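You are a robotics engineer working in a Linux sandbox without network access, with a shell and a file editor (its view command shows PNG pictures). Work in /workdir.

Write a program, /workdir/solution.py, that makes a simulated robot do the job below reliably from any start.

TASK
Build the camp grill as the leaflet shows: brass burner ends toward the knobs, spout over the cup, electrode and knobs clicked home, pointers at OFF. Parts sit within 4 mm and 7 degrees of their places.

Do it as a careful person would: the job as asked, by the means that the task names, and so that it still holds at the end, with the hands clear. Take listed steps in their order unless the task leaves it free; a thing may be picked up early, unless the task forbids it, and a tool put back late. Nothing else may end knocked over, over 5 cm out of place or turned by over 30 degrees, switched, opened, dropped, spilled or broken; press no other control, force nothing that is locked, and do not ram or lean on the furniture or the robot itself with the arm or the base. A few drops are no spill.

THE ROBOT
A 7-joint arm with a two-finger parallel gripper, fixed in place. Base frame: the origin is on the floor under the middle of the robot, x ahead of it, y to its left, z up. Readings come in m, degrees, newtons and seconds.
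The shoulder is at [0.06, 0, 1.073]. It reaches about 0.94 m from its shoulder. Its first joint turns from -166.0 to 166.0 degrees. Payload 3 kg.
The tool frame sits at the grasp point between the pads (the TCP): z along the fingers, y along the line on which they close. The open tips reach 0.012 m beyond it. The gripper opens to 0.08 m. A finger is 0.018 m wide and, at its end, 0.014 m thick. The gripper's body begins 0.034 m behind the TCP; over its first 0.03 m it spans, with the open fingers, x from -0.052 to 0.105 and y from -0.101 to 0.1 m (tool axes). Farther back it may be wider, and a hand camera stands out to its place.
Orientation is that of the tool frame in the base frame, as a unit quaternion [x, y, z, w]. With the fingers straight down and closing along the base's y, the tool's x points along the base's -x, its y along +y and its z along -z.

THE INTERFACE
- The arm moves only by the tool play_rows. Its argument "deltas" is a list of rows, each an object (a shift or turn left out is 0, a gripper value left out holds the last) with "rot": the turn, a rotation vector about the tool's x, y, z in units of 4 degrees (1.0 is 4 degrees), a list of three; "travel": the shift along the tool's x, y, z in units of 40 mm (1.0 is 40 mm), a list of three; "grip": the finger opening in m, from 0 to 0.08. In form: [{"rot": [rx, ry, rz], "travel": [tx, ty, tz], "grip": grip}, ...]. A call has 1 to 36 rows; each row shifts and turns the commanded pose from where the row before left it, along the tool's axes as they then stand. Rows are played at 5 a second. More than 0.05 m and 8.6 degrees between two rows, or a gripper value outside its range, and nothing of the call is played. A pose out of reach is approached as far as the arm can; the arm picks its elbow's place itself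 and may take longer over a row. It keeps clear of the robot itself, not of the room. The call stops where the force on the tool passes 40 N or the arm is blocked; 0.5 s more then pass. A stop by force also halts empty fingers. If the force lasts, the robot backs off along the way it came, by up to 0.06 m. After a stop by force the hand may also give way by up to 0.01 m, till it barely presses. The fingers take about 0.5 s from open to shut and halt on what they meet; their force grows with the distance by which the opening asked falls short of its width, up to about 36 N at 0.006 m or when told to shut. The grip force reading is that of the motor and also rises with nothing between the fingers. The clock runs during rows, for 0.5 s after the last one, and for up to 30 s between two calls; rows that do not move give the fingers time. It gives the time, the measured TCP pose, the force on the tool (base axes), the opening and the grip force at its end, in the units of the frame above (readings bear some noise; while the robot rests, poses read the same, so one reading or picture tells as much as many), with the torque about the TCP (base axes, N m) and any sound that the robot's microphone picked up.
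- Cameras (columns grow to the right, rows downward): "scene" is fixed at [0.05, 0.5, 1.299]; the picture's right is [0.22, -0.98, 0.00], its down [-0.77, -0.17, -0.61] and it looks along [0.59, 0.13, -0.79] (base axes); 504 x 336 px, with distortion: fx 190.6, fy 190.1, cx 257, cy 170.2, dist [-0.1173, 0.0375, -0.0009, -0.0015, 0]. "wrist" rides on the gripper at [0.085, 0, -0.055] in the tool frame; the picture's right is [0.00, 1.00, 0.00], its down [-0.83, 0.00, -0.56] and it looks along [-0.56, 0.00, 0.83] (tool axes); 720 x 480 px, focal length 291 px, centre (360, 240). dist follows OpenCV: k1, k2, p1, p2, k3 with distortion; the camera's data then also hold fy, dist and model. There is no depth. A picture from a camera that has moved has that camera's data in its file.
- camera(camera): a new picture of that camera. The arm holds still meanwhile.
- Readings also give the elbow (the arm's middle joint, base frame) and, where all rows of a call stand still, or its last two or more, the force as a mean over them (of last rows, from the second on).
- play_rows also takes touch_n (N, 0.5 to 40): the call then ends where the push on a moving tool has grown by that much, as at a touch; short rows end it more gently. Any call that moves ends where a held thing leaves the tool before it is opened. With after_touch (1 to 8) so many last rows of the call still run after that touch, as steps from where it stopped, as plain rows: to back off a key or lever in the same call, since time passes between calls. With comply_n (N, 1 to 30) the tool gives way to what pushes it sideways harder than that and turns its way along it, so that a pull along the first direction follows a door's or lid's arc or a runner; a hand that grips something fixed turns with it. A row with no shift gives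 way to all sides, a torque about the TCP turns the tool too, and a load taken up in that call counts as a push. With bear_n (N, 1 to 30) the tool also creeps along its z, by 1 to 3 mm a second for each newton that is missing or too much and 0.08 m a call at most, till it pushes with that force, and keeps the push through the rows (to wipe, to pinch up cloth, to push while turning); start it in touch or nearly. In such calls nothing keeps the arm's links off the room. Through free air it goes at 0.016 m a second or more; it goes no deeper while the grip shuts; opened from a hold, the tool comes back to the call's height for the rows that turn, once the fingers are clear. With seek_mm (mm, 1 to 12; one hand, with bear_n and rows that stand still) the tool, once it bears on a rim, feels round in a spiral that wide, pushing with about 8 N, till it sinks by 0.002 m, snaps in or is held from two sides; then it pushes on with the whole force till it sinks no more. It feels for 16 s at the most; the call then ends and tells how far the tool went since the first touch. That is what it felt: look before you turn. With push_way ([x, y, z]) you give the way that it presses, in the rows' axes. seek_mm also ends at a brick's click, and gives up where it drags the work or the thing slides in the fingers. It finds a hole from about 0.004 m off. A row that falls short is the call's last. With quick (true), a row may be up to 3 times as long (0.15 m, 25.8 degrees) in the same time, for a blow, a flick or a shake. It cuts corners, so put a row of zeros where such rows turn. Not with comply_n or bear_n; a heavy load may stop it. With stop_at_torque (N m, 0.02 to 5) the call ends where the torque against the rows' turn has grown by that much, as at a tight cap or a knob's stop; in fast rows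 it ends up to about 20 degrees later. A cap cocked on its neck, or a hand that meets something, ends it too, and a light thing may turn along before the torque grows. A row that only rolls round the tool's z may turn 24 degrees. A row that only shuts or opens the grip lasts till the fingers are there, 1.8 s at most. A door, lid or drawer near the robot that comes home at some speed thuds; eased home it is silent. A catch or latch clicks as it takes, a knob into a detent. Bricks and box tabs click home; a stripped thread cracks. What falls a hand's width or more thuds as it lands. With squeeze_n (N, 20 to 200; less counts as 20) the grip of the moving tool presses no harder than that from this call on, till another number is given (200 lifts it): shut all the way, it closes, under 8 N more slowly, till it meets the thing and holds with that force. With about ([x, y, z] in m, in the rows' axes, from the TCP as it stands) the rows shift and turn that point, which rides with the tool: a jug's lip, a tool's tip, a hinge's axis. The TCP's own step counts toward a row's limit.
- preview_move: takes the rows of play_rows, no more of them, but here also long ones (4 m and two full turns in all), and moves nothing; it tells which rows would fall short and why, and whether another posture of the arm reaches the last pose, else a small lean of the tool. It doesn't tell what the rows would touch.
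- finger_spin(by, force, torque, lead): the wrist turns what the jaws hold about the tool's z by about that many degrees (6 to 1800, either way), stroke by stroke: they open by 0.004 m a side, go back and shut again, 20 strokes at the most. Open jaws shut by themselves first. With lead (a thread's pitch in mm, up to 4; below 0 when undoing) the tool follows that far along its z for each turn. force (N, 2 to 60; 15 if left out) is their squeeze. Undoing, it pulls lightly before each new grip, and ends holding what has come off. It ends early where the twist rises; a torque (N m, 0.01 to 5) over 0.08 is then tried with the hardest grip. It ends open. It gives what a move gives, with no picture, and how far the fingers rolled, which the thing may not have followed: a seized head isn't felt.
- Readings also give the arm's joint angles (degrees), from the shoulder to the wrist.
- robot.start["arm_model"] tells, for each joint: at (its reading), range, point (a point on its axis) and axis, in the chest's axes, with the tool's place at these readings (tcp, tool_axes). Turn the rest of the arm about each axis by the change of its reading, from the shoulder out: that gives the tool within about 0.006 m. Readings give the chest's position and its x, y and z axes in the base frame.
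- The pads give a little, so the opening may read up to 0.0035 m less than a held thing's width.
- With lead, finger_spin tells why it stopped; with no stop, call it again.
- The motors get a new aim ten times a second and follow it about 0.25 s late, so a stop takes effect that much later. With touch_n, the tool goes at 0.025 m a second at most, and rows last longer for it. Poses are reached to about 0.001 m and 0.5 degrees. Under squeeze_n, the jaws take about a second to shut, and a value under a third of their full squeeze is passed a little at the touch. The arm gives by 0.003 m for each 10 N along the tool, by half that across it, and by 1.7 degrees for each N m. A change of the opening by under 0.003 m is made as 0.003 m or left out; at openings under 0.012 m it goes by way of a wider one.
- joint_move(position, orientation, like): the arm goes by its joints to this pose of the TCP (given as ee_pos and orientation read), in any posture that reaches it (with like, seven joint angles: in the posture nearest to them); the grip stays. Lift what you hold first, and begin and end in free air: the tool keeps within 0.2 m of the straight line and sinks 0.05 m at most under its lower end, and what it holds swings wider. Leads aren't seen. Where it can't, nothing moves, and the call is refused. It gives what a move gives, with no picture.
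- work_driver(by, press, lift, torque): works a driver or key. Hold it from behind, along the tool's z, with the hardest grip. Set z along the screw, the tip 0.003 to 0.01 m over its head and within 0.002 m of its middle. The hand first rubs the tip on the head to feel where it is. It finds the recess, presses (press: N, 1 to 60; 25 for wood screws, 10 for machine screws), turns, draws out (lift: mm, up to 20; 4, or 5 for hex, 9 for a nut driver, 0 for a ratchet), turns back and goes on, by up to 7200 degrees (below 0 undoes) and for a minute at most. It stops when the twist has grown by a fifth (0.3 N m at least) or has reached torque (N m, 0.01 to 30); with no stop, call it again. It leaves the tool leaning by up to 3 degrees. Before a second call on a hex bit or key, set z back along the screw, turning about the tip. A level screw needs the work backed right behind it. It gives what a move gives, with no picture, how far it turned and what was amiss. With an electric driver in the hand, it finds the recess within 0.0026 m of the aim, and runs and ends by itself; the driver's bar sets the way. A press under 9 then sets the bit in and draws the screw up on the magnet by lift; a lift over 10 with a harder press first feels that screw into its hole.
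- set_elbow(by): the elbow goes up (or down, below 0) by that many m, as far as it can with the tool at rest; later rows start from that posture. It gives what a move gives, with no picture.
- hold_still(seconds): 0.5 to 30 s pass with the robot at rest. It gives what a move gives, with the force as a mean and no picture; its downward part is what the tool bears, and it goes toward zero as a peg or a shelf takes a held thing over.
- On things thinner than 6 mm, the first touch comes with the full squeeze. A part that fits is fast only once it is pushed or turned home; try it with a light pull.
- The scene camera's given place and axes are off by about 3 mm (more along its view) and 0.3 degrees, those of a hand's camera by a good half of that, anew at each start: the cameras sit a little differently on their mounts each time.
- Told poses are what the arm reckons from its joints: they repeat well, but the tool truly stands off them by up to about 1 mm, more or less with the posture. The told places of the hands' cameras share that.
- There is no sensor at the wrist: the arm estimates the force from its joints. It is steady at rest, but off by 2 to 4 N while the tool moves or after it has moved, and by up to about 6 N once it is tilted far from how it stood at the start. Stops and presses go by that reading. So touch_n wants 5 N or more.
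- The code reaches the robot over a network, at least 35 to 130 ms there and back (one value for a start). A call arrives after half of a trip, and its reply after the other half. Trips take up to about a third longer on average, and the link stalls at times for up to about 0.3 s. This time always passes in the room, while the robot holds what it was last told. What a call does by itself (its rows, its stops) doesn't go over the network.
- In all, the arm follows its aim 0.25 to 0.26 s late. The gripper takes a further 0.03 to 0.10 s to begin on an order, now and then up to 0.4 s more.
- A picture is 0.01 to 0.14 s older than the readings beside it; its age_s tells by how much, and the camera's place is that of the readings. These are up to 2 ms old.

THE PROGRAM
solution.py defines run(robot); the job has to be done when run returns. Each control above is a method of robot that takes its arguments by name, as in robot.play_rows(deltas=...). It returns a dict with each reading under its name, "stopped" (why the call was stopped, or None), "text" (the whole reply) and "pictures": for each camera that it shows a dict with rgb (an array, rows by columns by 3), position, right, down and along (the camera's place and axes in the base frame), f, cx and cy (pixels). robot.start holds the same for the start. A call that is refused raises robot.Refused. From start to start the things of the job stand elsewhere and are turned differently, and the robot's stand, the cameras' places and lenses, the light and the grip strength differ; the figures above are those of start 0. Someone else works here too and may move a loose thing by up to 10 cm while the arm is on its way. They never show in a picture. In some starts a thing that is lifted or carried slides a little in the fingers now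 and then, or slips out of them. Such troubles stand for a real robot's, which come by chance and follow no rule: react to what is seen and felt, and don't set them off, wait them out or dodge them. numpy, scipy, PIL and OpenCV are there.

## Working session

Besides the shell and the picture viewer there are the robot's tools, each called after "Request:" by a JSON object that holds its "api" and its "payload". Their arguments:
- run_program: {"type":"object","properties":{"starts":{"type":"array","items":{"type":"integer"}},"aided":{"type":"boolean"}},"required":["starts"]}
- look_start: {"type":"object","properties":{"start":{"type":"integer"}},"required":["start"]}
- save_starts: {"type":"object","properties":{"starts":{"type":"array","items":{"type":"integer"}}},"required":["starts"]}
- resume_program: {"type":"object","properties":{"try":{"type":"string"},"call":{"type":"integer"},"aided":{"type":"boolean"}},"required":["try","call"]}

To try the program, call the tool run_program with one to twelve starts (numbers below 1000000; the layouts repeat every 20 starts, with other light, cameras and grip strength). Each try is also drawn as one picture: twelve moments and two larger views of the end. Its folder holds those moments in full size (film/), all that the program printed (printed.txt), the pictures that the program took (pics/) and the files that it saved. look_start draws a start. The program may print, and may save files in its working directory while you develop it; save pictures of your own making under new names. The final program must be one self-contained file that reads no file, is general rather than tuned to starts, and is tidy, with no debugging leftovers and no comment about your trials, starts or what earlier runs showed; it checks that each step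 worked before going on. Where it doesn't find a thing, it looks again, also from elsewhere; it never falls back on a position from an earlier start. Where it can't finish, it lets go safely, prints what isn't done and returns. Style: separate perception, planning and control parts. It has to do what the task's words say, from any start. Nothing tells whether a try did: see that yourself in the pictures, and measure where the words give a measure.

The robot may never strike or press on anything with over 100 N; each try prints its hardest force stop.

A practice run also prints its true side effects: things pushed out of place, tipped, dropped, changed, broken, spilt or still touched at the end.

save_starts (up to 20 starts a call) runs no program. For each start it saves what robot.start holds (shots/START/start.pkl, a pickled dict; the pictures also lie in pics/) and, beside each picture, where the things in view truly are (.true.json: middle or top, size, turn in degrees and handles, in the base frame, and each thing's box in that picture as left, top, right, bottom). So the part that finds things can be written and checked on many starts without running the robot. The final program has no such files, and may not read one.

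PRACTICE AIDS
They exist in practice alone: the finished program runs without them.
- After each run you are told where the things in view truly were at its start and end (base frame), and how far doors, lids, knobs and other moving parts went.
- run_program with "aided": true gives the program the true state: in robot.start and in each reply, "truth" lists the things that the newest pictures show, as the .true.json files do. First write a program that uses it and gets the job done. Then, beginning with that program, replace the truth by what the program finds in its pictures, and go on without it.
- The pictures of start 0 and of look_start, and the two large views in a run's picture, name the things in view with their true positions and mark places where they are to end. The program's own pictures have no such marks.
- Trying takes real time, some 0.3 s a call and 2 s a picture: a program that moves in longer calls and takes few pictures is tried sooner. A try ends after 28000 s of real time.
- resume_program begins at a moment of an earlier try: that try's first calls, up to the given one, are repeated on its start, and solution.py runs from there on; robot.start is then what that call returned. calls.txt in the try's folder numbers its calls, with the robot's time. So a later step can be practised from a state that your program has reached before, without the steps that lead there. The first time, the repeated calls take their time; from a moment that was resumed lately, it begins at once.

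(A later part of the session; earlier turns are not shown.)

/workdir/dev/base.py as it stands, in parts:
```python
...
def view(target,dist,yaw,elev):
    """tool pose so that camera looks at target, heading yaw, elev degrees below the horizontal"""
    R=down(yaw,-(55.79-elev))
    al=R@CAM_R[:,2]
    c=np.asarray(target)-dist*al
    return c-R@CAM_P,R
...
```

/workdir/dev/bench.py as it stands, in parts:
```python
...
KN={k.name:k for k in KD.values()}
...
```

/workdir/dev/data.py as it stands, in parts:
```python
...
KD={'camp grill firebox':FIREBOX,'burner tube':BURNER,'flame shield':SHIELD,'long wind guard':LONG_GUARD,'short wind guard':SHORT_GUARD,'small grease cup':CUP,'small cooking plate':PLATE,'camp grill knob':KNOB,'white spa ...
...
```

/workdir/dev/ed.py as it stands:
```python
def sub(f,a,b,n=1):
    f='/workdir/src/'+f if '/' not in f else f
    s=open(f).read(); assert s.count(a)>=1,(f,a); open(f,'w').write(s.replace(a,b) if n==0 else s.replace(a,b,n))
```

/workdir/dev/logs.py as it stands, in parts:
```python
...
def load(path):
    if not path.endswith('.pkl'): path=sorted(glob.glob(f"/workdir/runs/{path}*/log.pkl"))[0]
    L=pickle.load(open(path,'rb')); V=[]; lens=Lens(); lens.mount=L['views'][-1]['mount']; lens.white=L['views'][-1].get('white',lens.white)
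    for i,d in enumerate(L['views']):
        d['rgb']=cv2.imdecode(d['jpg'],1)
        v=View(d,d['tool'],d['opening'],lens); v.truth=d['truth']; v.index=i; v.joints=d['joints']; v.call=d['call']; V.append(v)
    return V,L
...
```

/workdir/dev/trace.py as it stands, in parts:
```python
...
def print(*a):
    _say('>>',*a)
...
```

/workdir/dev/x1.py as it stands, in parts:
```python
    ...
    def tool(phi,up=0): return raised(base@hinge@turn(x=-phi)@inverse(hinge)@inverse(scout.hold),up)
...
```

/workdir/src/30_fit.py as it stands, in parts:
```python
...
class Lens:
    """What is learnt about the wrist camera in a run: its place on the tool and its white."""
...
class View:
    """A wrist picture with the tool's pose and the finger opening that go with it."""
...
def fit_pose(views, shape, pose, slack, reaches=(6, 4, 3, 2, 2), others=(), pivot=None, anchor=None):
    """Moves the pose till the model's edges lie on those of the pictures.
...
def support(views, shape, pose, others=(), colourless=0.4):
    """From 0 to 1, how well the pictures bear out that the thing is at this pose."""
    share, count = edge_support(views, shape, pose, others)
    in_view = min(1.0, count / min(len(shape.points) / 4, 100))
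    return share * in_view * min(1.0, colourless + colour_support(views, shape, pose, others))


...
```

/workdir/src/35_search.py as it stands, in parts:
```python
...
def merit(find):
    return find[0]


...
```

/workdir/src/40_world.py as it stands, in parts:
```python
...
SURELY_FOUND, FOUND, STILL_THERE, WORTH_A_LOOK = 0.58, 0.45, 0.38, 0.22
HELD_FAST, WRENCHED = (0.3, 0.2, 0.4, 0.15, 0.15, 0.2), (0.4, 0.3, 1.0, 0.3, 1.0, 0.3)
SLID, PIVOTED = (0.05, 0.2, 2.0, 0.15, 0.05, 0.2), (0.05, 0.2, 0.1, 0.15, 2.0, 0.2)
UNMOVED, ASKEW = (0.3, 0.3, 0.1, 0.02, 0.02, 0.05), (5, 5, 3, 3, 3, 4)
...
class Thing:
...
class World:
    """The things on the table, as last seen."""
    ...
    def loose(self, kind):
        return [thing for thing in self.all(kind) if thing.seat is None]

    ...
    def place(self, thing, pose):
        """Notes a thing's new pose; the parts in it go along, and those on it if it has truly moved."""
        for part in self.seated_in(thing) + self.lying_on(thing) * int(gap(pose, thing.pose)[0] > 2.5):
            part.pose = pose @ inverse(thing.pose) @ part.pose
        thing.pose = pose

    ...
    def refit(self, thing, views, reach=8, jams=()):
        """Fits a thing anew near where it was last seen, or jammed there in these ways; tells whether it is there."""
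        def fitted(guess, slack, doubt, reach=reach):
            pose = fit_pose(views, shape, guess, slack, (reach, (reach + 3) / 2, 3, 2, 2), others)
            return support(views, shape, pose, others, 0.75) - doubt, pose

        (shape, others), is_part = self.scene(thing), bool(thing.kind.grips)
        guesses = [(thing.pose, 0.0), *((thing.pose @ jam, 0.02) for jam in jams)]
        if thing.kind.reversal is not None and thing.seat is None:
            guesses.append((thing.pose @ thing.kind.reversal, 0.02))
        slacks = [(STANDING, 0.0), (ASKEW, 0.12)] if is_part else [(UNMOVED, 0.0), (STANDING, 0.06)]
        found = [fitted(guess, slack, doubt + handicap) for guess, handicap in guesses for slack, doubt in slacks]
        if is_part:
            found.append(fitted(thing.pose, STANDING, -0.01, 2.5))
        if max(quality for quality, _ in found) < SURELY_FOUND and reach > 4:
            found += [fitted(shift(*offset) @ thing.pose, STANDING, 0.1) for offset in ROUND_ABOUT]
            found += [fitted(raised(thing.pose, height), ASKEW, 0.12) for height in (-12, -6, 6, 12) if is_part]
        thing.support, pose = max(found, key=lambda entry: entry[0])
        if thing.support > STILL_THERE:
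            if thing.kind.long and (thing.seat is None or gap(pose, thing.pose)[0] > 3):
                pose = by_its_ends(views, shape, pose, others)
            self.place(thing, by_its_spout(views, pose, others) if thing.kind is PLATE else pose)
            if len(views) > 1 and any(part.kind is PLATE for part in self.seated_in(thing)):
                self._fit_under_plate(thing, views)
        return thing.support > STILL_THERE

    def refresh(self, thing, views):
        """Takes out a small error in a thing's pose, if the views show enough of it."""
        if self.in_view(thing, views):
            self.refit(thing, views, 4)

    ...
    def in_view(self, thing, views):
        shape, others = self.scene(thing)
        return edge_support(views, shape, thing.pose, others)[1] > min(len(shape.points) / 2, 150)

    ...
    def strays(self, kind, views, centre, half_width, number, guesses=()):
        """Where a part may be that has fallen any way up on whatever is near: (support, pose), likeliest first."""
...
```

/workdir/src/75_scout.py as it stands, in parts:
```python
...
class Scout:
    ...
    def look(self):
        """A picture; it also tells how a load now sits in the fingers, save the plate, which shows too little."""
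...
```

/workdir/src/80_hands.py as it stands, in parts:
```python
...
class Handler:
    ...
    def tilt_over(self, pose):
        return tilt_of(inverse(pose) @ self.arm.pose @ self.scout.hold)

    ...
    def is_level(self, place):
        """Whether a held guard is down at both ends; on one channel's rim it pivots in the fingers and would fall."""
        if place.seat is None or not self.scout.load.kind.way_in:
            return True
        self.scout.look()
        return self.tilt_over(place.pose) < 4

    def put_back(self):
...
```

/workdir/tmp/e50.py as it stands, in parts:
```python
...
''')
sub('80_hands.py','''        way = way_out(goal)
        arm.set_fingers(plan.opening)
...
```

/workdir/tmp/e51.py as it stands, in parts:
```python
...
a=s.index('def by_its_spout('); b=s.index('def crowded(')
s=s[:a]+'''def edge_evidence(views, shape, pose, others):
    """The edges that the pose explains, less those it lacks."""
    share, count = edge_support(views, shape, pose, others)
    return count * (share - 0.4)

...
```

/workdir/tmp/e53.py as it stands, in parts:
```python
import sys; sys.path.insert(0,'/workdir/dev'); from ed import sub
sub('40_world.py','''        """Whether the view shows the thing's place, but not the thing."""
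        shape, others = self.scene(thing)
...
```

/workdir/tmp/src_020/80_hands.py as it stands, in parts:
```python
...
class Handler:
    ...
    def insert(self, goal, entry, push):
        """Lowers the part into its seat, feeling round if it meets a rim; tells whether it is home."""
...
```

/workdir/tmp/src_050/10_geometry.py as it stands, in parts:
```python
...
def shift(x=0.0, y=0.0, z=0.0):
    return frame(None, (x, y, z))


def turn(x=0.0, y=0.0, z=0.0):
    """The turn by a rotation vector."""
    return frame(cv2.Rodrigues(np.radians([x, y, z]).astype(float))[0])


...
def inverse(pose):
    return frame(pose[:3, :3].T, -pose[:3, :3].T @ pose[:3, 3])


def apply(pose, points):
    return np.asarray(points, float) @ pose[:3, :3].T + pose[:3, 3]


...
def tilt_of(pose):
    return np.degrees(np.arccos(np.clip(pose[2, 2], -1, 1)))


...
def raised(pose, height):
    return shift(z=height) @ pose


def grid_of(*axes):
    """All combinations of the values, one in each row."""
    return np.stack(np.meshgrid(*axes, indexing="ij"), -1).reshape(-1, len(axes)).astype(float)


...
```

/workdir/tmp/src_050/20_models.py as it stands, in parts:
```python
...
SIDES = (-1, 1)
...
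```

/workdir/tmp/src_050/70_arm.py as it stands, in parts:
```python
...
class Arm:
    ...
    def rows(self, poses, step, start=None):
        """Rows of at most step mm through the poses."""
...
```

View /workdir/tmp/a.png

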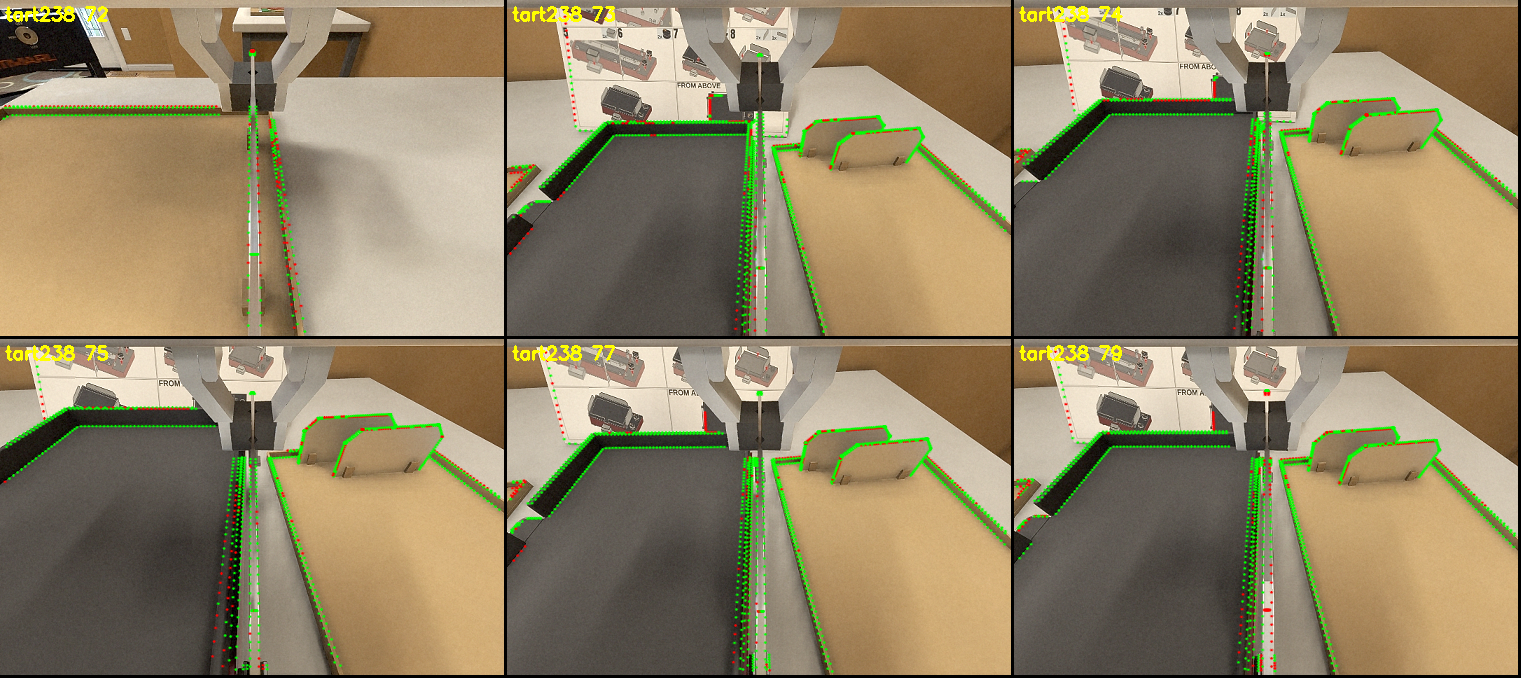

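```bash
cd /workdir/dev; export OMP_NUM_THREADS=1; cat > ../tmp/hold.py <<'E'
import sys; sys.path.insert(0,'/workdir/dev')
from bench import *
L=pickle.load(open(sorted(glob.glob(f'/workdir/runs/{sys.argv[1]}*/log.pkl'))[0],'rb')); kind=KN[sys.argv[2]]
np.set_printoptions(precision=1,suppress=True)
for i in range(int(sys.argv[3]),int(sys.argv[4])):
    d=L['views'][i]
    if 'load' not in d: continue
    P=d['tool']@d['load'][1]; b=apply(P,kind.shape.middle)
    T=min([t for t in d['truth'] if KD.get(t['name']) is kind],key=lambda t:np.linalg.norm(np.array(t['centre'])*1e3-b))
    print(i,'est',apply(inverse(d['tool']),b),'tilt %.1f'%tilt_of(P),'true',apply(inverse(d['tool']),np.array(T['centre'])*1e3),T['tilt'],'z',T['centre'][2],'tooltilt %.1f'%(180-tilt_of(d['tool'])))
E
python3 ../tmp/hold.py 052_start238 "long wind guard" 70 112; grep -n -B2 -A22 "def guard_grips\|def guard_shape\|LONG_GUARD =" ../src/2*.py | cut -c1-150 | head -120
```

```text
72 est [ 8.2  0.  39.2] tilt 0.3 true [ 9.   0.  37.3] 0 z 0.796 tooltilt 12.3
73 est [ 8.4 -0.1 44.2] tilt 1.9 true [10.3  0.2 43.7] 0 z 0.89 tooltilt 12.0
74 est [ 8.2 -0.2 43.6] tilt 0.4 true [10.2 -0.1 44.1] 2 z 0.866 tooltilt 10.3
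75 est [ 4.1 -0.  51.5] tilt 4.2 true [ 9.5  0.5 43.6] 1 z 0.835 tooltilt 9.9
76 est [ 4.1  0.  51.1] tilt 0.2 true [ 8.9  0.6 43.5] 4 z 0.901 tooltilt 5.8
77 est [ 4.2 -0.  51.1] tilt 0.5 true [ 9.   0.3 44.1] 4 z 0.873 tooltilt 5.2
78 est [ 4.   0.  50.6] tilt 0.1 true [14.9  0.2 43.4] 14 z 0.899 tooltilt 5.4
79 est [ 3.9  0.  50.2] tilt 0.1 true [14.2  0.5 42.8] 14 z 0.873 tooltilt 5.4
80 est [ 4.7 -0.1 51. ] tilt 0.1 true [15.2  0.4 43. ] 15 z 0.899 tooltilt 5.8
81 est [ 4.5 -0.  50.4] tilt 0.4 true [14.8  1.  43.3] 15 z 0.873 tooltilt 5.4
82 est [ 4.3 -0.  50. ] tilt 0.3 true [15.4  0.6 42.6] 15 z 0.899 tooltilt 5.3
83 est [ 4.3  0.  49.9] tilt 0.1 true [14.9  1.2 42.6] 15 z 0.872 tooltilt 5.6
94 est [ 0.6 -0.1 12. ] tilt 89.6 true [ 0.4  0.6 11.7] 90 z 0.857 tooltilt 0.6
95 est [ 0.8 -0.1 11.9] tilt 90.0 true [ 1.6  0.4 12.3] 90 z 0.874 tooltilt 0.1
96 est [ 0.8 -0.1 11.9] tilt 89.9 true [ 1.1  0.7 11.5] 90 z 0.855 tooltilt 0.5
101 est [ 2.1  0.  33.8] tilt 59.0 true [ 7.4  0.8 29.4] 59 z 0.885 tooltilt 59.6
102 est [ 2.2  0.  33.7] tilt 0.2 true [ 6.9  0.3 30. ] 4 z 0.896 tooltilt 5.5
103 est [ 2.2  0.  33.9] tilt 0.4 true [ 7.3  0.4 30. ] 4 z 0.869 tooltilt 5.6
104 est [ 5.   0.1 33.6] tilt 4.5 true [ 8.6  0.4 29.4] 7 z 0.897 tooltilt 6.0
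105 est [ 4.5  0.1 33.6] tilt 0.0 true [ 8.4  0.6 29.2] 2 z 0.87 tooltilt 10.6
106 est [ 7.6  0.1 31.6] tilt 5.5 true [10.9  0.5 28.9] 7 z 0.896 tooltilt 10.8
107 est [ 7.6  0.1 31.5] tilt 0.3 true [10.7  0.2 28.5] 1 z 0.869 tooltilt 16.2
108 est [ 7.2  0.1 30.7] tilt 0.5 true [18.6 -0.  24.1] 20 z 0.899 tooltilt 16.4
109 est [ 7.4 -0.  31.4] tilt 0.5 true [19.1  0.1 24.6] 20 z 0.868 tooltilt 16.0
110 est [ 7.9 -0.1 32.7] tilt 0.8 true [18.8  0.  24.3] 20 z 0.897 tooltilt 16.3
111 est [ 8.3 -0.1 33.4] tilt 0.2 true [19.   0.4 24.6] 19 z 0.87 tooltilt 17.1
../src/20_models.py-234-
../src/20_models.py-235-
../src/20_models.py:236:def guard_shape(length):
../src/20_models.py-237-    shape = Shape(3)
../src/20_models.py-238-    half = length / 2
../src/20_models.py-239-    profile = [(-half, 0), (-half, 52), (16 - half, 68), (half - 16, 68), (half, 52), (half, 0)]
../src/20_models.py-240-    shape.solid([(x, y, z) for y in (-1.4, 1.4) for x, z in profile])
../src/20_models.py-241-    for side in SIDES:
../src/20_models.py-242-        shape.loop(*[(x, 1.35 * side, z) for x, z in profile])
../src/20_models.py-243-    shape.spacing = 0.08        # seen edge-on, only the corners tell where it is along its length
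../src/20_models.py-244-    for x, z in profile[1:-1]:
../src/20_models.py-245-        shape.line((x, -0.8, z), (x, 0.8, z))
../src/20_models.py-246-    return shape
--
../src/25_kinds.py-205-             seats=(shift(z=PLATE_SEAT),), entry=9)
../src/25_kinds.py-206-SHORT_GUARD = guard_kind("short wind guard", 130)
../src/25_kinds.py:207:LONG_GUARD = guard_kind("long wind guard", 190)
../src/25_kinds.py-208-
../src/25_kinds.py-209-ORDER = (ELECTRODE, BURNER, SHIELD, CUP, KNOB, PLATE, LONG_GUARD, SHORT_GUARD)
```

```bash
cd /workdir/dev; export OMP_NUM_THREADS=1; cat > ../tmp/holds.py <<'E'
import sys; sys.path.insert(0,'/workdir/dev')
from bench import *
np.set_printoptions(precision=1,suppress=True)
n=0; rows=[]
for f in sorted(glob.glob('/workdir/runs/04[03]_*/log.pkl')+glob.glob('/workdir/runs/05[12]_*/log.pkl')):
    L=pickle.load(open(f,'rb'))
    for i,d in enumerate(L['views']):
        if 'load' not in d or 'guard' not in d['load'][0]: continue
        kind=KN[d['load'][0]]; P=d['tool']@d['load'][1]; b=apply(P,kind.shape.middle)
        TT=[t for t in d['truth'] if KD.get(t['name']) is kind]
        if not TT: continue
        T=min(TT,key=lambda t:np.linalg.norm(np.array(t['centre'])*1e3-b))
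        e=d['tool'][:3,:3].T@(b-np.array(T['centre'])*1e3)
        if np.linalg.norm(e)>30: continue
        rows.append((f[14:26],i,kind.name[:4],e,tilt_of(P),T['tilt'],T['centre'][2]))
E=np.array([np.linalg.norm(r[3]) for r in rows]); print(len(rows),np.percentile(E,[50,90,95,99]))
import collections
by=collections.defaultdict(list)
for r in rows:
    if np.linalg.norm(r[3])>3.2: by[r[0],r[2]].append('%d:%.0f,%.0f(%.0f/%d)'%(r[1],r[3][0],r[3][2],r[4],r[5]))
for k,v in by.items(): print(k,' '.join(v[:9]))
E
python3 ../tmp/holds.py; grep -c "did not go in" ../runs/0{40,43,51,52}_*/trace.txt | grep -v ":0"; sed -n 1,60p bench.py
```

```text
585 [ 0.9  1.5  2.2 13. ]
('052_start238', 'long') 75:-5,8(4/1) 76:-5,8(0/4) 77:-5,7(0/4) 78:-11,7(0/14) 79:-10,7(0/14) 80:-10,8(0/15) 81:-10,7(0/15) 82:-11,7(0/15) 83:-11,7(0/15)
../runs/051_start227/trace.txt:5
../runs/052_start238/trace.txt:4
# bench.py [pattern...] : finding of fallen parts on the saved cases
from data import *
import multiprocessing as mp, os
KN={k.name:k for k in KD.values()}
def case(name):
    n=pickle.load(open(f'/workdir/tmp/cases/{name}.pkl','rb')); lens=Lens(); lens.mount=n['mount']; lens.white=n['white']; V=[]
    for i,d in enumerate(n['views']):
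        d['rgb']=cv2.imdecode(d['jpg'],1); v=View(d,d['tool'],d['opening'],lens); v.index=i; V.append(v)
    W=World(); W.things=[Thing(KN[k],p,s) for k,p,s in n['world']]
    return n,W,KN[n['kind']],V[:n['far']],V[n['far']:]
def names(pats):
    out=[]
    for f in sorted(glob.glob('/workdir/tmp/cases/*.pkl')):
        nm=os.path.basename(f)[:-4]; n=pickle.load(open(f,'rb'))
        if n['close'] and (not pats or any(nm.startswith(p) or (not p[0].isdigit() and p in n['kind']) for p in pats)): out.append((n['kind'],nm))
    return [nm for _,nm in sorted(out)]
def err(kind,p,T):
    d=np.linalg.norm(apply(p,kind.shape.middle)-apply(T,kind.shape.middle))
    alike=turned_alike(kind,T,5)+([T@turn(z=180)] if kind is KNOB else [])
    return d,min(gap(p,q)[1] for q in alike)
def one(name):
    n,W,kind,far,close=case(name); T=pickle.load(open(f'/workdir/tmp/true/{name}.pkl','rb')); t0=time.process_time()
    D=[p for q,p in W.strays(kind,far,n['point'],170,4)]; O=W.others(); U=[unexplained(v,O) for v in far]
    s=f"{name[4:]:6s} {kind.name[:5]} T{n['truth']['tilt']:<4d}E{weighed(U,kind.shape,T,O)[0]:.0f} "+' '.join('[%.0f %.2f d%.0f]'%(weighed(U,kind.shape,p,O)[0],support(U,kind.shape,p,O,.6),err(kind,p,T)[0]) for p in D[:2])
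    near=[k for k,p in enumerate(D) if err(kind,p,T)[0]<45]
    if near:
        q,p=W.strays(kind,close+far,apply(D[near[0]],kind.shape.middle),45,1,[D[near[0]]])[0]; d,a=err(kind,p,T); s+=' #%d -> %.2f d%.1f a%.0f'%(near[0],q,d,a)+' BAD'*int(d>2.5 or a>8)
        pickle.dump(p,open(f'/workdir/tmp/poses/{name}.pkl','wb'))
    else: s+=' MISSED'
    return s+f' {time.process_time()-t0:.0f}s'
if __name__=='__main__':
    os.makedirs('/workdir/tmp/poses',exist_ok=True); cv2.setNumThreads(1)
    with mp.Pool(2) as P:
        for s in P.imap(one,names(sys.argv[1:])): print(s,flush=True)
```

```bash
cd /workdir; cat src/30_fit.py
```

```text
# ----------------------------------------------------------------------------
# Perception: fitting the models to pictures
# ----------------------------------------------------------------------------

NOMINAL_MOUNT = frame(unit([[0, 1, 0], [-0.827, 0, -0.5623], [-0.5623, 0, 0.827]]).T, (85, 0, -55))

# Bounds of log(red / green), log(green / blue) and log(green), with the table as white.
COLOURS = {
    "dark": ((-0.15, -0.20, -4.00), (0.16, 0.16, -0.70)),
    "steel": ((-0.10, -0.12, -0.70), (0.10, 0.14, 1.00)),
    "white": ((-0.10, -0.10, -0.40), (0.12, 0.20, 1.00)),
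    "red": ((0.50, -0.20, -2.00), (1.20, 0.15, -0.30)),
    "tan": ((0.12, 0.23, -1.00), (0.26, 0.42, 0.00)),
    "brass": ((0.18, 0.75, -1.30), (0.50, 2.20, 0.40)),
    "orange": ((0.20, 0.48, -0.70), (0.55, 2.20, 0.70)),
}
COLOUR_BLUR = (0.05, 0.08, 0.2)


class Lens:
    """What is learnt about the wrist camera in a run: its place on the tool and its white."""

    def __init__(self):
        self.mount = NOMINAL_MOUNT
        self.white = np.full(3, 150.0)

    def likeness(self, rgb, colour):
        """How well raw pixel values match a named colour, from 0 to 1. An overexposed red may stand for more."""
        level = np.log((rgb + 4) / (self.white + 4)).astype(np.float32)
        redness = level[..., 0] - level[..., 1]
        redness = np.where(rgb[..., 0] > 245, np.maximum(redness, COLOURS[colour][0][0]), redness)
        features = (redness, level[..., 1] - level[..., 2], level[..., 1])
        excess = sum((np.maximum(np.maximum(low - value, value - high), 0) / blur) ** 2
                     for value, low, high, blur in zip(features, *COLOURS[colour], COLOUR_BLUR))
        return np.exp(-0.5 * excess)


class View:
    """A wrist picture with the tool's pose and the finger opening that go with it."""

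    def __init__(self, picture, tool, opening, lens):
        self.rgb = np.asarray(picture["rgb"])
        self.focal = float(picture["f"])
        self.centre = np.array([picture["cx"], picture["cy"]], float) - 0.5
        self.tool, self.opening, self.lens = tool, opening, lens
        self.size = np.array(self.rgb.shape[1::-1])
        self.gain = 200.0 / max(np.percentile(self.rgb[::4, ::4], 95), 20.0)
        self.image = cv2.GaussianBlur(self.rgb.astype(np.float32) * np.float32(self.gain), (0, 0), 0.6)
        self.riders = [(finger_shape(opening, 1.2), frame())]      # what rides on the tool and hides things
        self.fresh = np.ones(self.rgb.shape[:2], np.uint8)          # the pixels whose edges count

    @property
    def camera(self):
        return self.tool @ self.lens.mount

    def pixels(self, in_camera):
        return in_camera[..., :2] / np.maximum(in_camera[..., 2:], 1.0) * self.focal + self.centre

    def project(self, points):
        return self.pixels(apply(inverse(self.camera), points))

    def contains(self, pixels, border=4):
        return ((pixels > border) & (pixels < self.size - (border + 1, border + 14))).all(-1)

    def shows(self, points, others=()):
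        """Which points of the base frame are in the picture, with nothing known in front."""
        shown = self.contains(self.project(points))
        for shape, pose in [*((shape, self.tool @ pose) for shape, pose in self.riders), *others]:
            if shown.any():
                local = inverse(pose)
                shown[shown] = ~shape.hides(apply(local, self.camera[:3, 3]), apply(local, points[shown]), 0.3)
        return shown

    def colours(self, points):
        return sample(self.image, self.project(points)[None])[0] / self.gain


def sample(image, pixels):
    return cv2.remap(image, np.ascontiguousarray(pixels, np.float32), None, cv2.INTER_LINEAR,
                     borderMode=cv2.BORDER_REPLICATE)


def visible_edges(view, shape, pose, others=(), reach=2):
    """The model's edge points that the view should show: points, pixels, normals."""
    to_camera = inverse(view.camera) @ pose
    eye = inverse(to_camera)[:3, 3]
    points, tangents = shape.edges_from(eye)
    pixels = view.pixels(apply(to_camera, points))
    along = view.pixels(apply(to_camera, points + tangents)) - pixels
    depth = apply(to_camera, points)[:, 2]
    keep = view.contains(pixels) & (np.linalg.norm(along, axis=1) * depth > 0.2 * view.focal)
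    keep[:len(shape.fine)] &= ~shape.fine | (reach * depth[:len(shape.fine)] < 1.6 * view.focal)
    keep[keep] = view.fresh[tuple(np.round(pixels[keep]).astype(int).T[::-1])] > 0
    keep[keep] = view.shows(apply(pose, points[keep]), others)
    keep[keep] = ~shape.hides(eye, points[keep])
    along = unit(along[keep])
    return points[keep], pixels[keep], np.c_[-along[:, 1], along[:, 0]]


def unexplained(view, things):
    """The view without the edges that the known things account for."""
    rest = copy(view)
    rest.fresh = view.fresh.copy()
    for k, (shape, pose) in enumerate(things):
        _, pixels, normals = visible_edges(view, shape, pose, things[:k] + things[k + 1:])
        along = 4 * normals[:, ::-1] * (1, -1)
        strokes = np.round(np.stack([pixels - along, pixels + along], 1)).astype(np.int32)
        cv2.polylines(rest.fresh, list(strokes), False, 0, 3)
    return rest


def nearest_edges(view, pixels, normals, reach):
    """Along each normal, the offset in pixels of the likeliest edge, and its strength."""
    steps = np.arange(-reach - 1.0, reach + 1.01, 0.5)
    line = pixels[:, None] + steps[None, :, None] * normals[:, None]
    along = np.c_[normals[:, 1], -normals[:, 0]][:, None]
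    profile = sum(sample(view.image, line + k * along) for k in (-1.5, -0.5, 0.5, 1.5)) / 4
    slope = np.linalg.norm(profile[:, 2:] - profile[:, :-2], axis=2) / np.sqrt(3)
    left, middle, right = slope[:, :-2], slope[:, 1:-1], slope[:, 2:]
    merit = np.sqrt(middle) * np.exp(-(steps[2:-2] / reach) ** 2) * ((middle >= left) & (middle > right))
    best = np.arange(len(pixels)), merit.argmax(1)
    bend = np.minimum(left[best] - 2 * middle[best] + right[best], -1e-6)
    offset = steps[2:-2][best[1]] + np.clip(0.25 * (left[best] - right[best]) / bend, -0.25, 0.25)
    level = profile[:, 2:-2].mean(2)[best]
    return offset, np.where(merit[best] > 0, middle[best] * np.sqrt(120.0 / (level + 20.0)), 0.0)


def match_edges(view, shape, pose, reach, others=()):
    """For each edge point: its place, how a shift moves it across the edge, the gap, a weight."""
    points, pixels, normals = visible_edges(view, shape, pose, others, reach)
    if not len(points):
        return np.zeros((0, 3)), np.zeros((0, 3)), np.zeros(0), np.zeros(0)
    offset, strength = nearest_edges(view, pixels, normals, reach)
    seen = apply(inverse(view.camera) @ pose, points)
    slope = np.c_[normals, -(normals * seen[:, :2]).sum(1) / seen[:, 2]] * view.focal / seen[:, 2:]
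    return apply(pose, points), slope @ view.camera[:3, :3].T, offset, np.clip((strength - 1.5) / 6.0, 0.0, 1.0)


def match_all(views, shape, pose, reach, others=()):
    matches = [match_edges(view, shape, pose, reach, others) for view in views]
    return [np.concatenate(column) for column in zip(*matches)]


def by_twist(points, slope, pivot):
    """How a twist of the thing in the frame pivot moves its edge points."""
    slope = slope @ pivot[:3, :3]
    return np.c_[slope, np.radians(np.cross(apply(inverse(pivot), points), slope))]


def robust_solve(matrix, offset, weight, slack, home, scale):
    """Least squares, held toward home, that discounts edges which disagree with the rest."""
    stiffness = 1.0 / np.asarray(slack, float) ** 2
    step = np.zeros(matrix.shape[1])
    for _ in range(5):
        trust = weight / (1 + ((offset - matrix @ step) / scale) ** 2) ** 2
        normal = matrix.T @ (matrix * trust[:, None]) + np.diag(stiffness)
        step = np.linalg.solve(normal, matrix.T @ (trust * offset) + stiffness * home)
    return step


def fit_pose(views, shape, pose, slack, reaches=(6, 4, 3, 2, 2), others=(), pivot=None, anchor=None):
    """Moves the pose till the model's edges lie on those of the pictures.

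    slack tells, for the six freedoms of the frame pivot, how far the thing is likely off anchor.
    """
    anchor = pose if anchor is None else anchor
    pivot = shift(*apply(anchor, shape.middle)) if pivot is None else pivot
    for reach in reaches:
        points, slope, offset, weight = match_all(views, shape, pose, reach, others)
        home = to_twist(inverse(pivot) @ anchor @ inverse(pose) @ pivot)
        step = robust_solve(by_twist(points, slope, pivot), offset, weight, slack, home, 0.5 * reach)
        pose = pivot @ from_twist(step) @ inverse(pivot) @ pose
    return pose


def edge_support(views, shape, pose, others=()):
    """The share of the edges in view that the pictures confirm, and their number."""
    _, _, offset, weight = match_all(views, shape, pose, 2.5, others)
    agreement = np.sqrt(weight) * np.exp(-(offset / 1.2) ** 2)
    return agreement.sum() / max(len(offset), 1), len(offset)


def colour_support(views, shape, pose, others=()):
    """How well the least matching of the model's colours in view is confirmed."""
    found = {}
    for view in views:
        for colour, facing in shape.spots_from(apply(inverse(pose), view.camera[:3, 3])).items():
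            shown = apply(pose, facing)[view.shows(apply(pose, facing), others)]
            if len(shown):
                found.setdefault(colour, []).extend(view.lens.likeness(view.colours(shown), colour))
    return min((np.mean(values) for values in found.values()), default=0.0 if shape.paints else 1.0)


def support(views, shape, pose, others=(), colourless=0.4):
    """From 0 to 1, how well the pictures bear out that the thing is at this pose."""
    share, count = edge_support(views, shape, pose, others)
    in_view = min(1.0, count / min(len(shape.points) / 4, 100))
    return share * in_view * min(1.0, colourless + colour_support(views, shape, pose, others))


def calibrate(views, shape, pose):
    """Finds the camera's place on the tool from views of a thing that stands on the table."""
    lens, count = views[0].lens, len(views)
    anchor = planar(*pose[:2, 3], TABLE_TOP, yaw_of(pose))
    told, cameras = [view.tool for view in views], [view.camera for view in views]
    for reach in (10, 8, 8, 6, 6, 5, 4, 3, 3, 2, 2, 2):
        play = (0.1, 0.1, 0.1, 0.02, 0.02, 0.02) if reach > 5 else (0.4, 0.4, 0.4, 0.05, 0.05, 0.05)
        slack = np.r_[20, 20, 0.3, 0.05, 0.05, 5, 3, 3, 3, 0.4, 0.4, 0.4, np.tile(play, count)]
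        equations = []
        for number, view in enumerate(views):
            points, slope, offset, weight = match_edges(view, shape, pose, reach)
            by_camera = -by_twist(points, slope, view.camera)
            by_view = np.kron(np.eye(count)[number], by_camera)
            equations.append((np.c_[by_twist(points, slope, pose), by_camera, by_view], offset, weight))
        home = [inverse(pose) @ anchor, inverse(lens.mount) @ NOMINAL_MOUNT]
        home += [inverse(camera) @ tool @ lens.mount for camera, tool in zip(cameras, told)]
        step = robust_solve(*(np.concatenate(column) for column in zip(*equations)), slack,
                            np.concatenate([to_twist(way) for way in home]), 0.5 * reach).reshape(-1, 6)
        pose, lens.mount = pose @ from_twist(step[0]), lens.mount @ from_twist(step[1])
        cameras = [camera @ from_twist(step[1]) @ from_twist(own) for camera, own in zip(cameras, step[2:])]
        for view, camera in zip(views, cameras):
            view.tool = camera @ inverse(lens.mount)
    return pose


def table_white(views, points):
    """The colour of the bare table: the light share of what is seen at these points."""
    colours = np.vstack([view.colours(points[view.shows(points)]) for view in views])
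    level = colours.min(1)
    low, high = np.percentile(level, [65, 90])
    return np.median(colours[(level >= low) & (level <= high)], 0)
```

```bash
cd /workdir/dev; export OMP_NUM_THREADS=1; cat mv.py | head -40; cat spy.py | head -60; grep -n "def guard_kind" -A32 ../src/25_kinds.py
```

```text
# mv.py cols scale RUN:idx[:x0,y0,x1,y1] ... : overlays from several runs
from data import *
KN={k.name:k for k in KD.values()}; ims=[]; sc=float(sys.argv[2]); cache={}
def one(run,i):
    if run not in cache: cache.clear(); cache[run]=pickle.load(open(sorted(glob.glob(f"/workdir/runs/{run}*/log.pkl"))[0],'rb'))
    L=cache[run]; d=dict(L['views'][i]); lens=Lens(); lens.mount=L['views'][-1]['mount']; lens.white=L['views'][-1]['white']
    d['rgb']=cv2.imdecode(d['jpg'],1); return View(d,d['tool'],d['opening'],lens),d
for a in sys.argv[3:]:
    p=a.split(':'); v,d=one(p[0],int(p[1])); crop=list(map(int,p[2].split(','))) if len(p)>2 else None
    s=sc*(720/(crop[2]-crop[0]) if crop else 1)
    im=np.clip(v.rgb*v.gain,0,255)[...,::-1]
    im=cv2.resize((255*(im/255.)**.75).astype(np.uint8),None,fx=s,fy=s,interpolation=cv2.INTER_CUBIC)
    items=[(KN[n].shape,p) for n,p,_ in d.get('world',[])]
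    if 'load' in d: items.append((KN[d['load'][0]].shape,v.tool@d['load'][1]))
    for k,(shape,pose) in enumerate(items):
        pts,pix,n=visible_edges(v,shape,pose,items[:k]+items[k+1:])
        if not len(pts): continue
        off,st=nearest_edges(v,pix,n,2.5)
        for q,o,t in zip(pix,off,st): cv2.circle(im,tuple(np.round(((q+.5)*s-.5)*16).astype(int)),11,(0,255,0) if abs(o)<1 and t>3 else (0,0,255),-1,cv2.LINE_AA,4)
    im=im[::-1,::-1]
    if crop: im=im[int(crop[1]*s):int(crop[3]*s),int(crop[0]*s):int(crop[2]*s)]
    im=im.copy(); cv2.putText(im,p[0][-7:]+' '+p[1],(5,20),0,.6,(0,255,255),2); ims.append(im)
grid(ims,int(sys.argv[1]),'/workdir/tmp/a.png')
import pickle, time
class Spy:
    """development only: logs calls, pictures and truth"""
    def __init__(s,robot):
        s.r=robot; s.start=robot.start; s.Refused=robot.Refused; s.calls=[]; s.truth=robot.start.get('truth'); s.views=[]; s.notes=[]
    def __getattr__(s,name):
        f=getattr(s.r,name)
        def call(**kw):
            rep=f(**kw)
            if rep.get('truth'): s.truth=rep['truth']
            s.calls.append((name,kw,{k:v for k,v in rep.items() if k!='pictures'}))
            return rep
        return call
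    def save(s):
        pickle.dump(dict(views=s.views,calls=s.calls,notes=s.notes,start={k:v for k,v in s.start.items() if k!='pictures'}),open('log.pkl','wb'))
_look=Arm.look
def _spy_look(self):
    v=_look(self); s=self.robot
    v.index=len(s.views)
    s.views.append(dict(jpg=cv2.imencode('.png',v.rgb)[1],f=v.focal,cx=v.centre[0]+.5,cy=v.centre[1]+.5,tool=v.tool.copy(),opening=v.opening,mount=v.lens.mount.copy(),white=v.lens.white.copy(),truth=s.truth,joints=self.joints,call=len(s.calls)))
    return v
Arm.look=_spy_look
140:def guard_kind(name, length):
141-    """A guard has little play lengthwise: one corner goes in first and is slid to its channel's end.
142-
143-    One that lies flat is pinched by its edges and laid across a corner of the plate, to be scooped up from there.
144-    """
145-    seats, corner = GUARD_SEATS[length], shift(length / 2)
146-    slanted = corner @ turn(y=np.degrees(13 / length)) @ inverse(corner)
147-    way_in = [shift(x, 0, z) @ slanted for x, z in ((-4.5, 28), (-4.5, 15), (2.2, 15))]
148-    way_in += [shift(2.2, 0, 14), shift(z=8)]
149-    points = grid_of(np.linspace(22 - length / 2, length / 2 - 22, 7), (0,), (61,))
150-    grips = [grip for pitch in (12, 22, 0, -12, 32, -22, 42)
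151-             for grip in pinches(points, ALONG_Y, 2.8, (pitch,), (abs(pitch - 12) - abs(pitch)) / 30, 0.025)]
152-    scoops = [scoop(grip, angle) for grip in grips for angle in (20, -20, 31, -31) if abs(grip.tool[0, 3]) < 30]
153-    flat = [shift(z=1.4) @ turn(x=90) @ turn(z=angle) @ shift(z=-34) for angle in (0, 180)]
154-    by_edges = [Grip(shift(x, 34 * np.sign(roll), tip) @ turn(x=roll)
155-                     @ shift(0, -34 * np.sign(roll), FINGER_TIP) @ tool_down(heading),
156-                     68 - roll ** 2 / 120, abs(x) / 15 + tip / 2 + abs(roll) / 20, bottoms=True)
157-                for x, heading, tip, roll in grid_of((0, -15, 15, -30, 30), ALONG_Y, (0.8, 1.8), (0, -7, 7, -14, 14))]
158-    presses = presses_on([(0, 0, 2.8)], ALONG_X, 60) + presses_on(
159-        grid_of(np.linspace(22 - length / 2, length / 2 - 22, 5), (0,), (2.8,)), ALL_ROUND, 14, 0.5)
160-    stands = [shift(105 * x, 75 * y, PLATE_SEAT + 30) @ turn(z=np.degrees(np.arctan2(x, -y)) + skew) @ flat[0]
161-              for x, y, skew in grid_of(SIDES, SIDES, (0, -20, 20, -40, 40))]
162-    return Kind(name, guard_shape(length), len(seats), 180, rests=rolled(90, -90), grips=grips + scoops,
163-                falls=rolled(0, 15, 30, 45, 90, 135, 150, 165),
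164-                spare_grips=lying(flat[0], by_edges) + lying(flat[1], by_edges),
165-                presses=lying(flat[0], presses) + lying(flat[1], presses),
166-                seats=seats, stands=stands, entry=22, way_in=way_in, aside=60)
167-
168-
169-PLATE_SEAT = 73.3
170-FIREBOX = Kind("firebox", firebox_shape())
171-LEAFLET = Kind("leaflet", leaflet_shape())
172-BURNER_TRAY = Kind("burner tray", tray_shape(260, 130), floor=TRAY_FLOOR)
```

```bash
cd /workdir/dev; export OMP_NUM_THREADS=1; cat > ../tmp/holds2.py <<'E'
import sys; sys.path.insert(0,'/workdir/dev')
from bench import *
np.set_printoptions(precision=1,suppress=True)
def fih(view, shape, expected, others):
    def fitted(x, z, angle, slack, doubt):
        guess = pivot @ shift(x, 0, z) @ turn(y=angle) @ inverse(pivot) @ view.tool @ expected
        pose = fit_pose([view], shape, guess, slack, (4, 4, 3, 2, 2), others, pivot=pivot)
        return support([view], shape, pose, others, colourless=0.75) - doubt, inverse(view.tool) @ pose
    pivot = view.tool @ turn(y=np.degrees(np.arctan2(-view.tool[2, 0], -view.tool[2, 2])))
    found = [fitted(0, 0, 0, HELD_FAST, 0.0), *(fitted(0, z, 0, SLID, 0.07) for z in (-4, -2, 1, 2.5, 4, 6, 8, 10, 12)),
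             *(fitted(0, 0, angle, PIVOTED, 0.1) for angle in (-12, -8, -5, -2.5, 2.5, 5, 8, 12))]
    if max(found, key=merit)[0] < 0.65:
        found += [fitted(x, z, angle, WRENCHED, 0.15 + abs(x) / 100)
                  for x, z, angle in grid_of((0, -2.5, 2.5, -5, 5, -8, 8), (-3, 0, 3, 6), (-12, -6, 0, 6, 12))]
        found += [fitted(0, 0, angle * side, WRENCHED, 0.15) for angle in range(16, 60, 5) for side in SIDES]
    return max(found, key=merit)
def one(f):
    L=pickle.load(open(f,'rb')); out=[]
    for i,d in enumerate(L['views']):
        if 'load' not in d or 'guard' not in d['load'][0]: continue
        kind=KN[d['load'][0]]; P=d['tool']@d['load'][2]; b=apply(P,kind.shape.middle)
        TT=[t for t in d['truth'] if KD.get(t['name']) is kind]
        if not TT: continue
        T=min(TT,key=lambda t:np.linalg.norm(np.array(t['centre'])*1e3-b))
        if not (0.83<T['centre'][2]<0.85 and T['tilt']<30): continue
        lens=Lens(); lens.mount=d['mount']; lens.white=d['white']; d['rgb']=cv2.imdecode(d['jpg'],1); v=View(d,d['tool'],d['opening'],lens)
        O=[(KN[n].shape,p) for n,p,_ in d['world']]; r=[]
        for o in ((),O):
            q,h=fih(v,kind.shape,d['load'][2],o); P=d['tool']@h
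            r+=[q,np.linalg.norm(apply(P,kind.shape.middle)-np.array(T['centre'])*1e3),tilt_of(P)]
        out.append((f[14:26],i,kind.name[:4],T['tilt'],np.array(r)))
    return out
if __name__=='__main__':
    with mp.Pool(2) as P: R=sum(P.map(one,sorted(glob.glob('/workdir/runs/04[03]_*/log.pkl')+glob.glob('/workdir/runs/05[12]_*/log.pkl'))),[])
    A=np.array([r[4] for r in R]); np.set_printoptions(precision=2); print(len(A)); print(np.percentile(A,[1,10,50,90,99],axis=0))
    for r in R:
        if max(r[4][1],r[4][4])>2.5 or max(r[4][2],r[4][5])>2.5: print(r)
E
time python3 ../tmp/holds2.py
```

```text
140
[[0.7  0.16 0.04 0.7  0.14 0.04]
 [0.74 0.41 0.09 0.76 0.4  0.09]
 [0.81 0.88 0.24 0.86 0.88 0.23]
 [0.87 1.49 0.47 0.92 1.49 0.48]
 [0.92 4.12 0.63 0.97 4.12 0.62]]
('040_start206', 88, 'long', 0, array([0.7 , 2.68, 0.45, 0.7 , 2.68, 0.45]))
('052_start238', 75, 'long', 1, array([0.71, 9.57, 4.24, 0.71, 9.57, 4.24]))
('052_start238', 137, 'long', 1, array([0.7 , 5.05, 0.24, 0.7 , 5.05, 0.24]))
real	0m56.610s
user	1m37.790s
sys	0m1.757s
```

```bash
cd /workdir; cp -r src tmp/src_052; python3 - <<'E'
import sys; sys.path.insert(0,'/workdir/dev')
from ed import sub
sub('40_world.py','''            found += [fitted(raised(thing.pose, height), ASKEW, 0.12) for height in (-12, -6, 6, 12) if is_part]
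''','''            found += [fitted(raised(thing.pose, height), ASKEW, 0.12) for height in (-12, -6, 6, 12) if is_part]
            found += self._nearby(thing, views) if is_part and thing.seat is None else []
''')
sub('40_world.py','''    def refresh(self, thing, views):
''','''    def _nearby(self, thing, views):
        """The sure finds of a loose part round its noted place, from which someone may have moved it."""
        rest = World()
        rest.things = [other for other in self.things if other is not thing]
        return [find for find in rest.strays(thing.kind, views, thing.middle, 110, 2) if merit(find) > SURELY_FOUND]

    def refresh(self, thing, views):
''')
sub('80_hands.py','''        if place.seat is None or not self.scout.load.kind.way_in:
            return True
        self.scout.look()
        return self.tilt_over(place.pose) < 4
''','''        kind = self.scout.load.kind
        if place.seat is None or not kind.way_in:
            return True
        self.scout.look()
        lifts = apply(self.arm.pose @ self.scout.hold - place.pose, kind.shape.hull)[:, 2]
        return lifts.max() < place.entry / 2.5
''')
E
grep -n "def apply" -A3 src/10_geometry.py; grep -n "def merit" -A3 src/*.py; grep -n "class Place" -A22 src/60_planner.py; python3 dev/build.py; cd dev; export OMP_NUM_THREADS=1; cat > ../tmp/rf.py <<'E'
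import sys; sys.path.insert(0,'/workdir/dev')
from bench import *
np.set_printoptions(precision=1,suppress=True)
def one(a):
    run,kn,vs=a.split(':'); vs=list(map(int,vs.split(','))); kind=KN[kn]
    L=pickle.load(open(sorted(glob.glob(f'/workdir/runs/{run}*/log.pkl'))[0],'rb')); V=[]
    for i in vs:
        d=L['views'][i]; lens=Lens(); lens.mount=d['mount']; lens.white=d['white']; d['rgb']=cv2.imdecode(d['jpg'],1); V.append(View(d,d['tool'],d['opening'],lens))
    W=World(); W.things=[Thing(KN[k],p,s) for k,p,s in d['world']]; out=a
    T=[np.array(t['centre'])*1e3 for t in d['truth'] if KD.get(t['name']) is kind]
    for t in W.loose(kind):
        if not W.in_view(t,V): continue
        e=lambda: min((t.middle-c for c in T),key=np.linalg.norm)
        b=e(); t0=time.process_time(); r=W.refit(t,V); out+=f'\n   {b} -> {r} {t.support:.2f} {e()} tilt {tilt_of(t.pose):.0f} {time.process_time()-t0:.0f}s'
    return out
if __name__=='__main__':
    with mp.Pool(2) as P:
        for s in P.imap(one,sys.argv[1:]): print(s)
E
python3 ../tmp/rf.py "052_start239:grease cup:60" "052_start239:grease cup:60,61" "052_start239:grease cup:62,63,64" "052_start239:grease cup:70" "051_start227:flame shield:50" "043_start217:short wind guard:94" "040_start208:grease cup:45" "052_start238:long wind guard:115"
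```

```text
38:def apply(pose, points):
39-    return np.asarray(points, float) @ pose[:3, :3].T + pose[:3, 3]
40-
41-
src/35_search.py:158:def merit(find):
src/35_search.py-159-    return find[0]
src/35_search.py-160-
src/35_search.py-161-
10:class Place:
11-    """Where a part may be put: a seat, or a stopover from which it can be gripped better."""
12-    host: Thing
13-    local: np.ndarray
14-    entry: float = 0.0
15-    seat: int = None
16-    cost: float = 0.0
17-    swing: list = ()            # the tool's way down in the part's frame, if the part is laid over from upended
18-
19-    @property
20-    def pose(self):
21-        return self.host.pose @ self.local
22-
23-
24-@dataclass
25-class Plan:
26-    """How to take a part and where to put it, or else the way to slide it free."""
27-    grip: Grip
28-    opening: float
29-    cost: float
30-    place: Place = None
31-    way: list = None
32-
052_start239:grease cup:60
   [-26.3 -15.2  -0.1] -> True 0.83 [ 0.9 -0.   0.3] tilt 2 6s
052_start239:grease cup:60,61
   [-24.8 -29.3  -0.1] -> True 0.81 [ 0.6 -0.3  0.8] tilt 1 11s
052_start239:grease cup:62,63,64
   [-24.8 -29.4   0.2] -> True 0.91 [ 0.3 -0.2  0.3] tilt 1 10s
052_start239:grease cup:70
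   [-23.9 -30.1  -0. ] -> True 0.96 [-0.1  0.4  0.2] tilt 2 7s
051_start227:flame shield:50
   [-46.3  12.3  -4.8] -> True 0.85 [ 0.5 -0.5 -0.7] tilt 3 30s
043_start217:short wind guard:94
   [ 0.2  0.  -0.6] -> True 0.63 [ 0.1 -0.6 -0.5] tilt 1 12s
040_start208:grease cup:45
   [-27.  -12.6  -0.4] -> True 0.69 [ 0.1  1.2 -0.5] tilt 5 9s
052_start238:long wind guard:115
   [19.2 -2.7 24.8] -> True 0.91 [ 9.3  1.5 -9.2] tilt 63 26s
```

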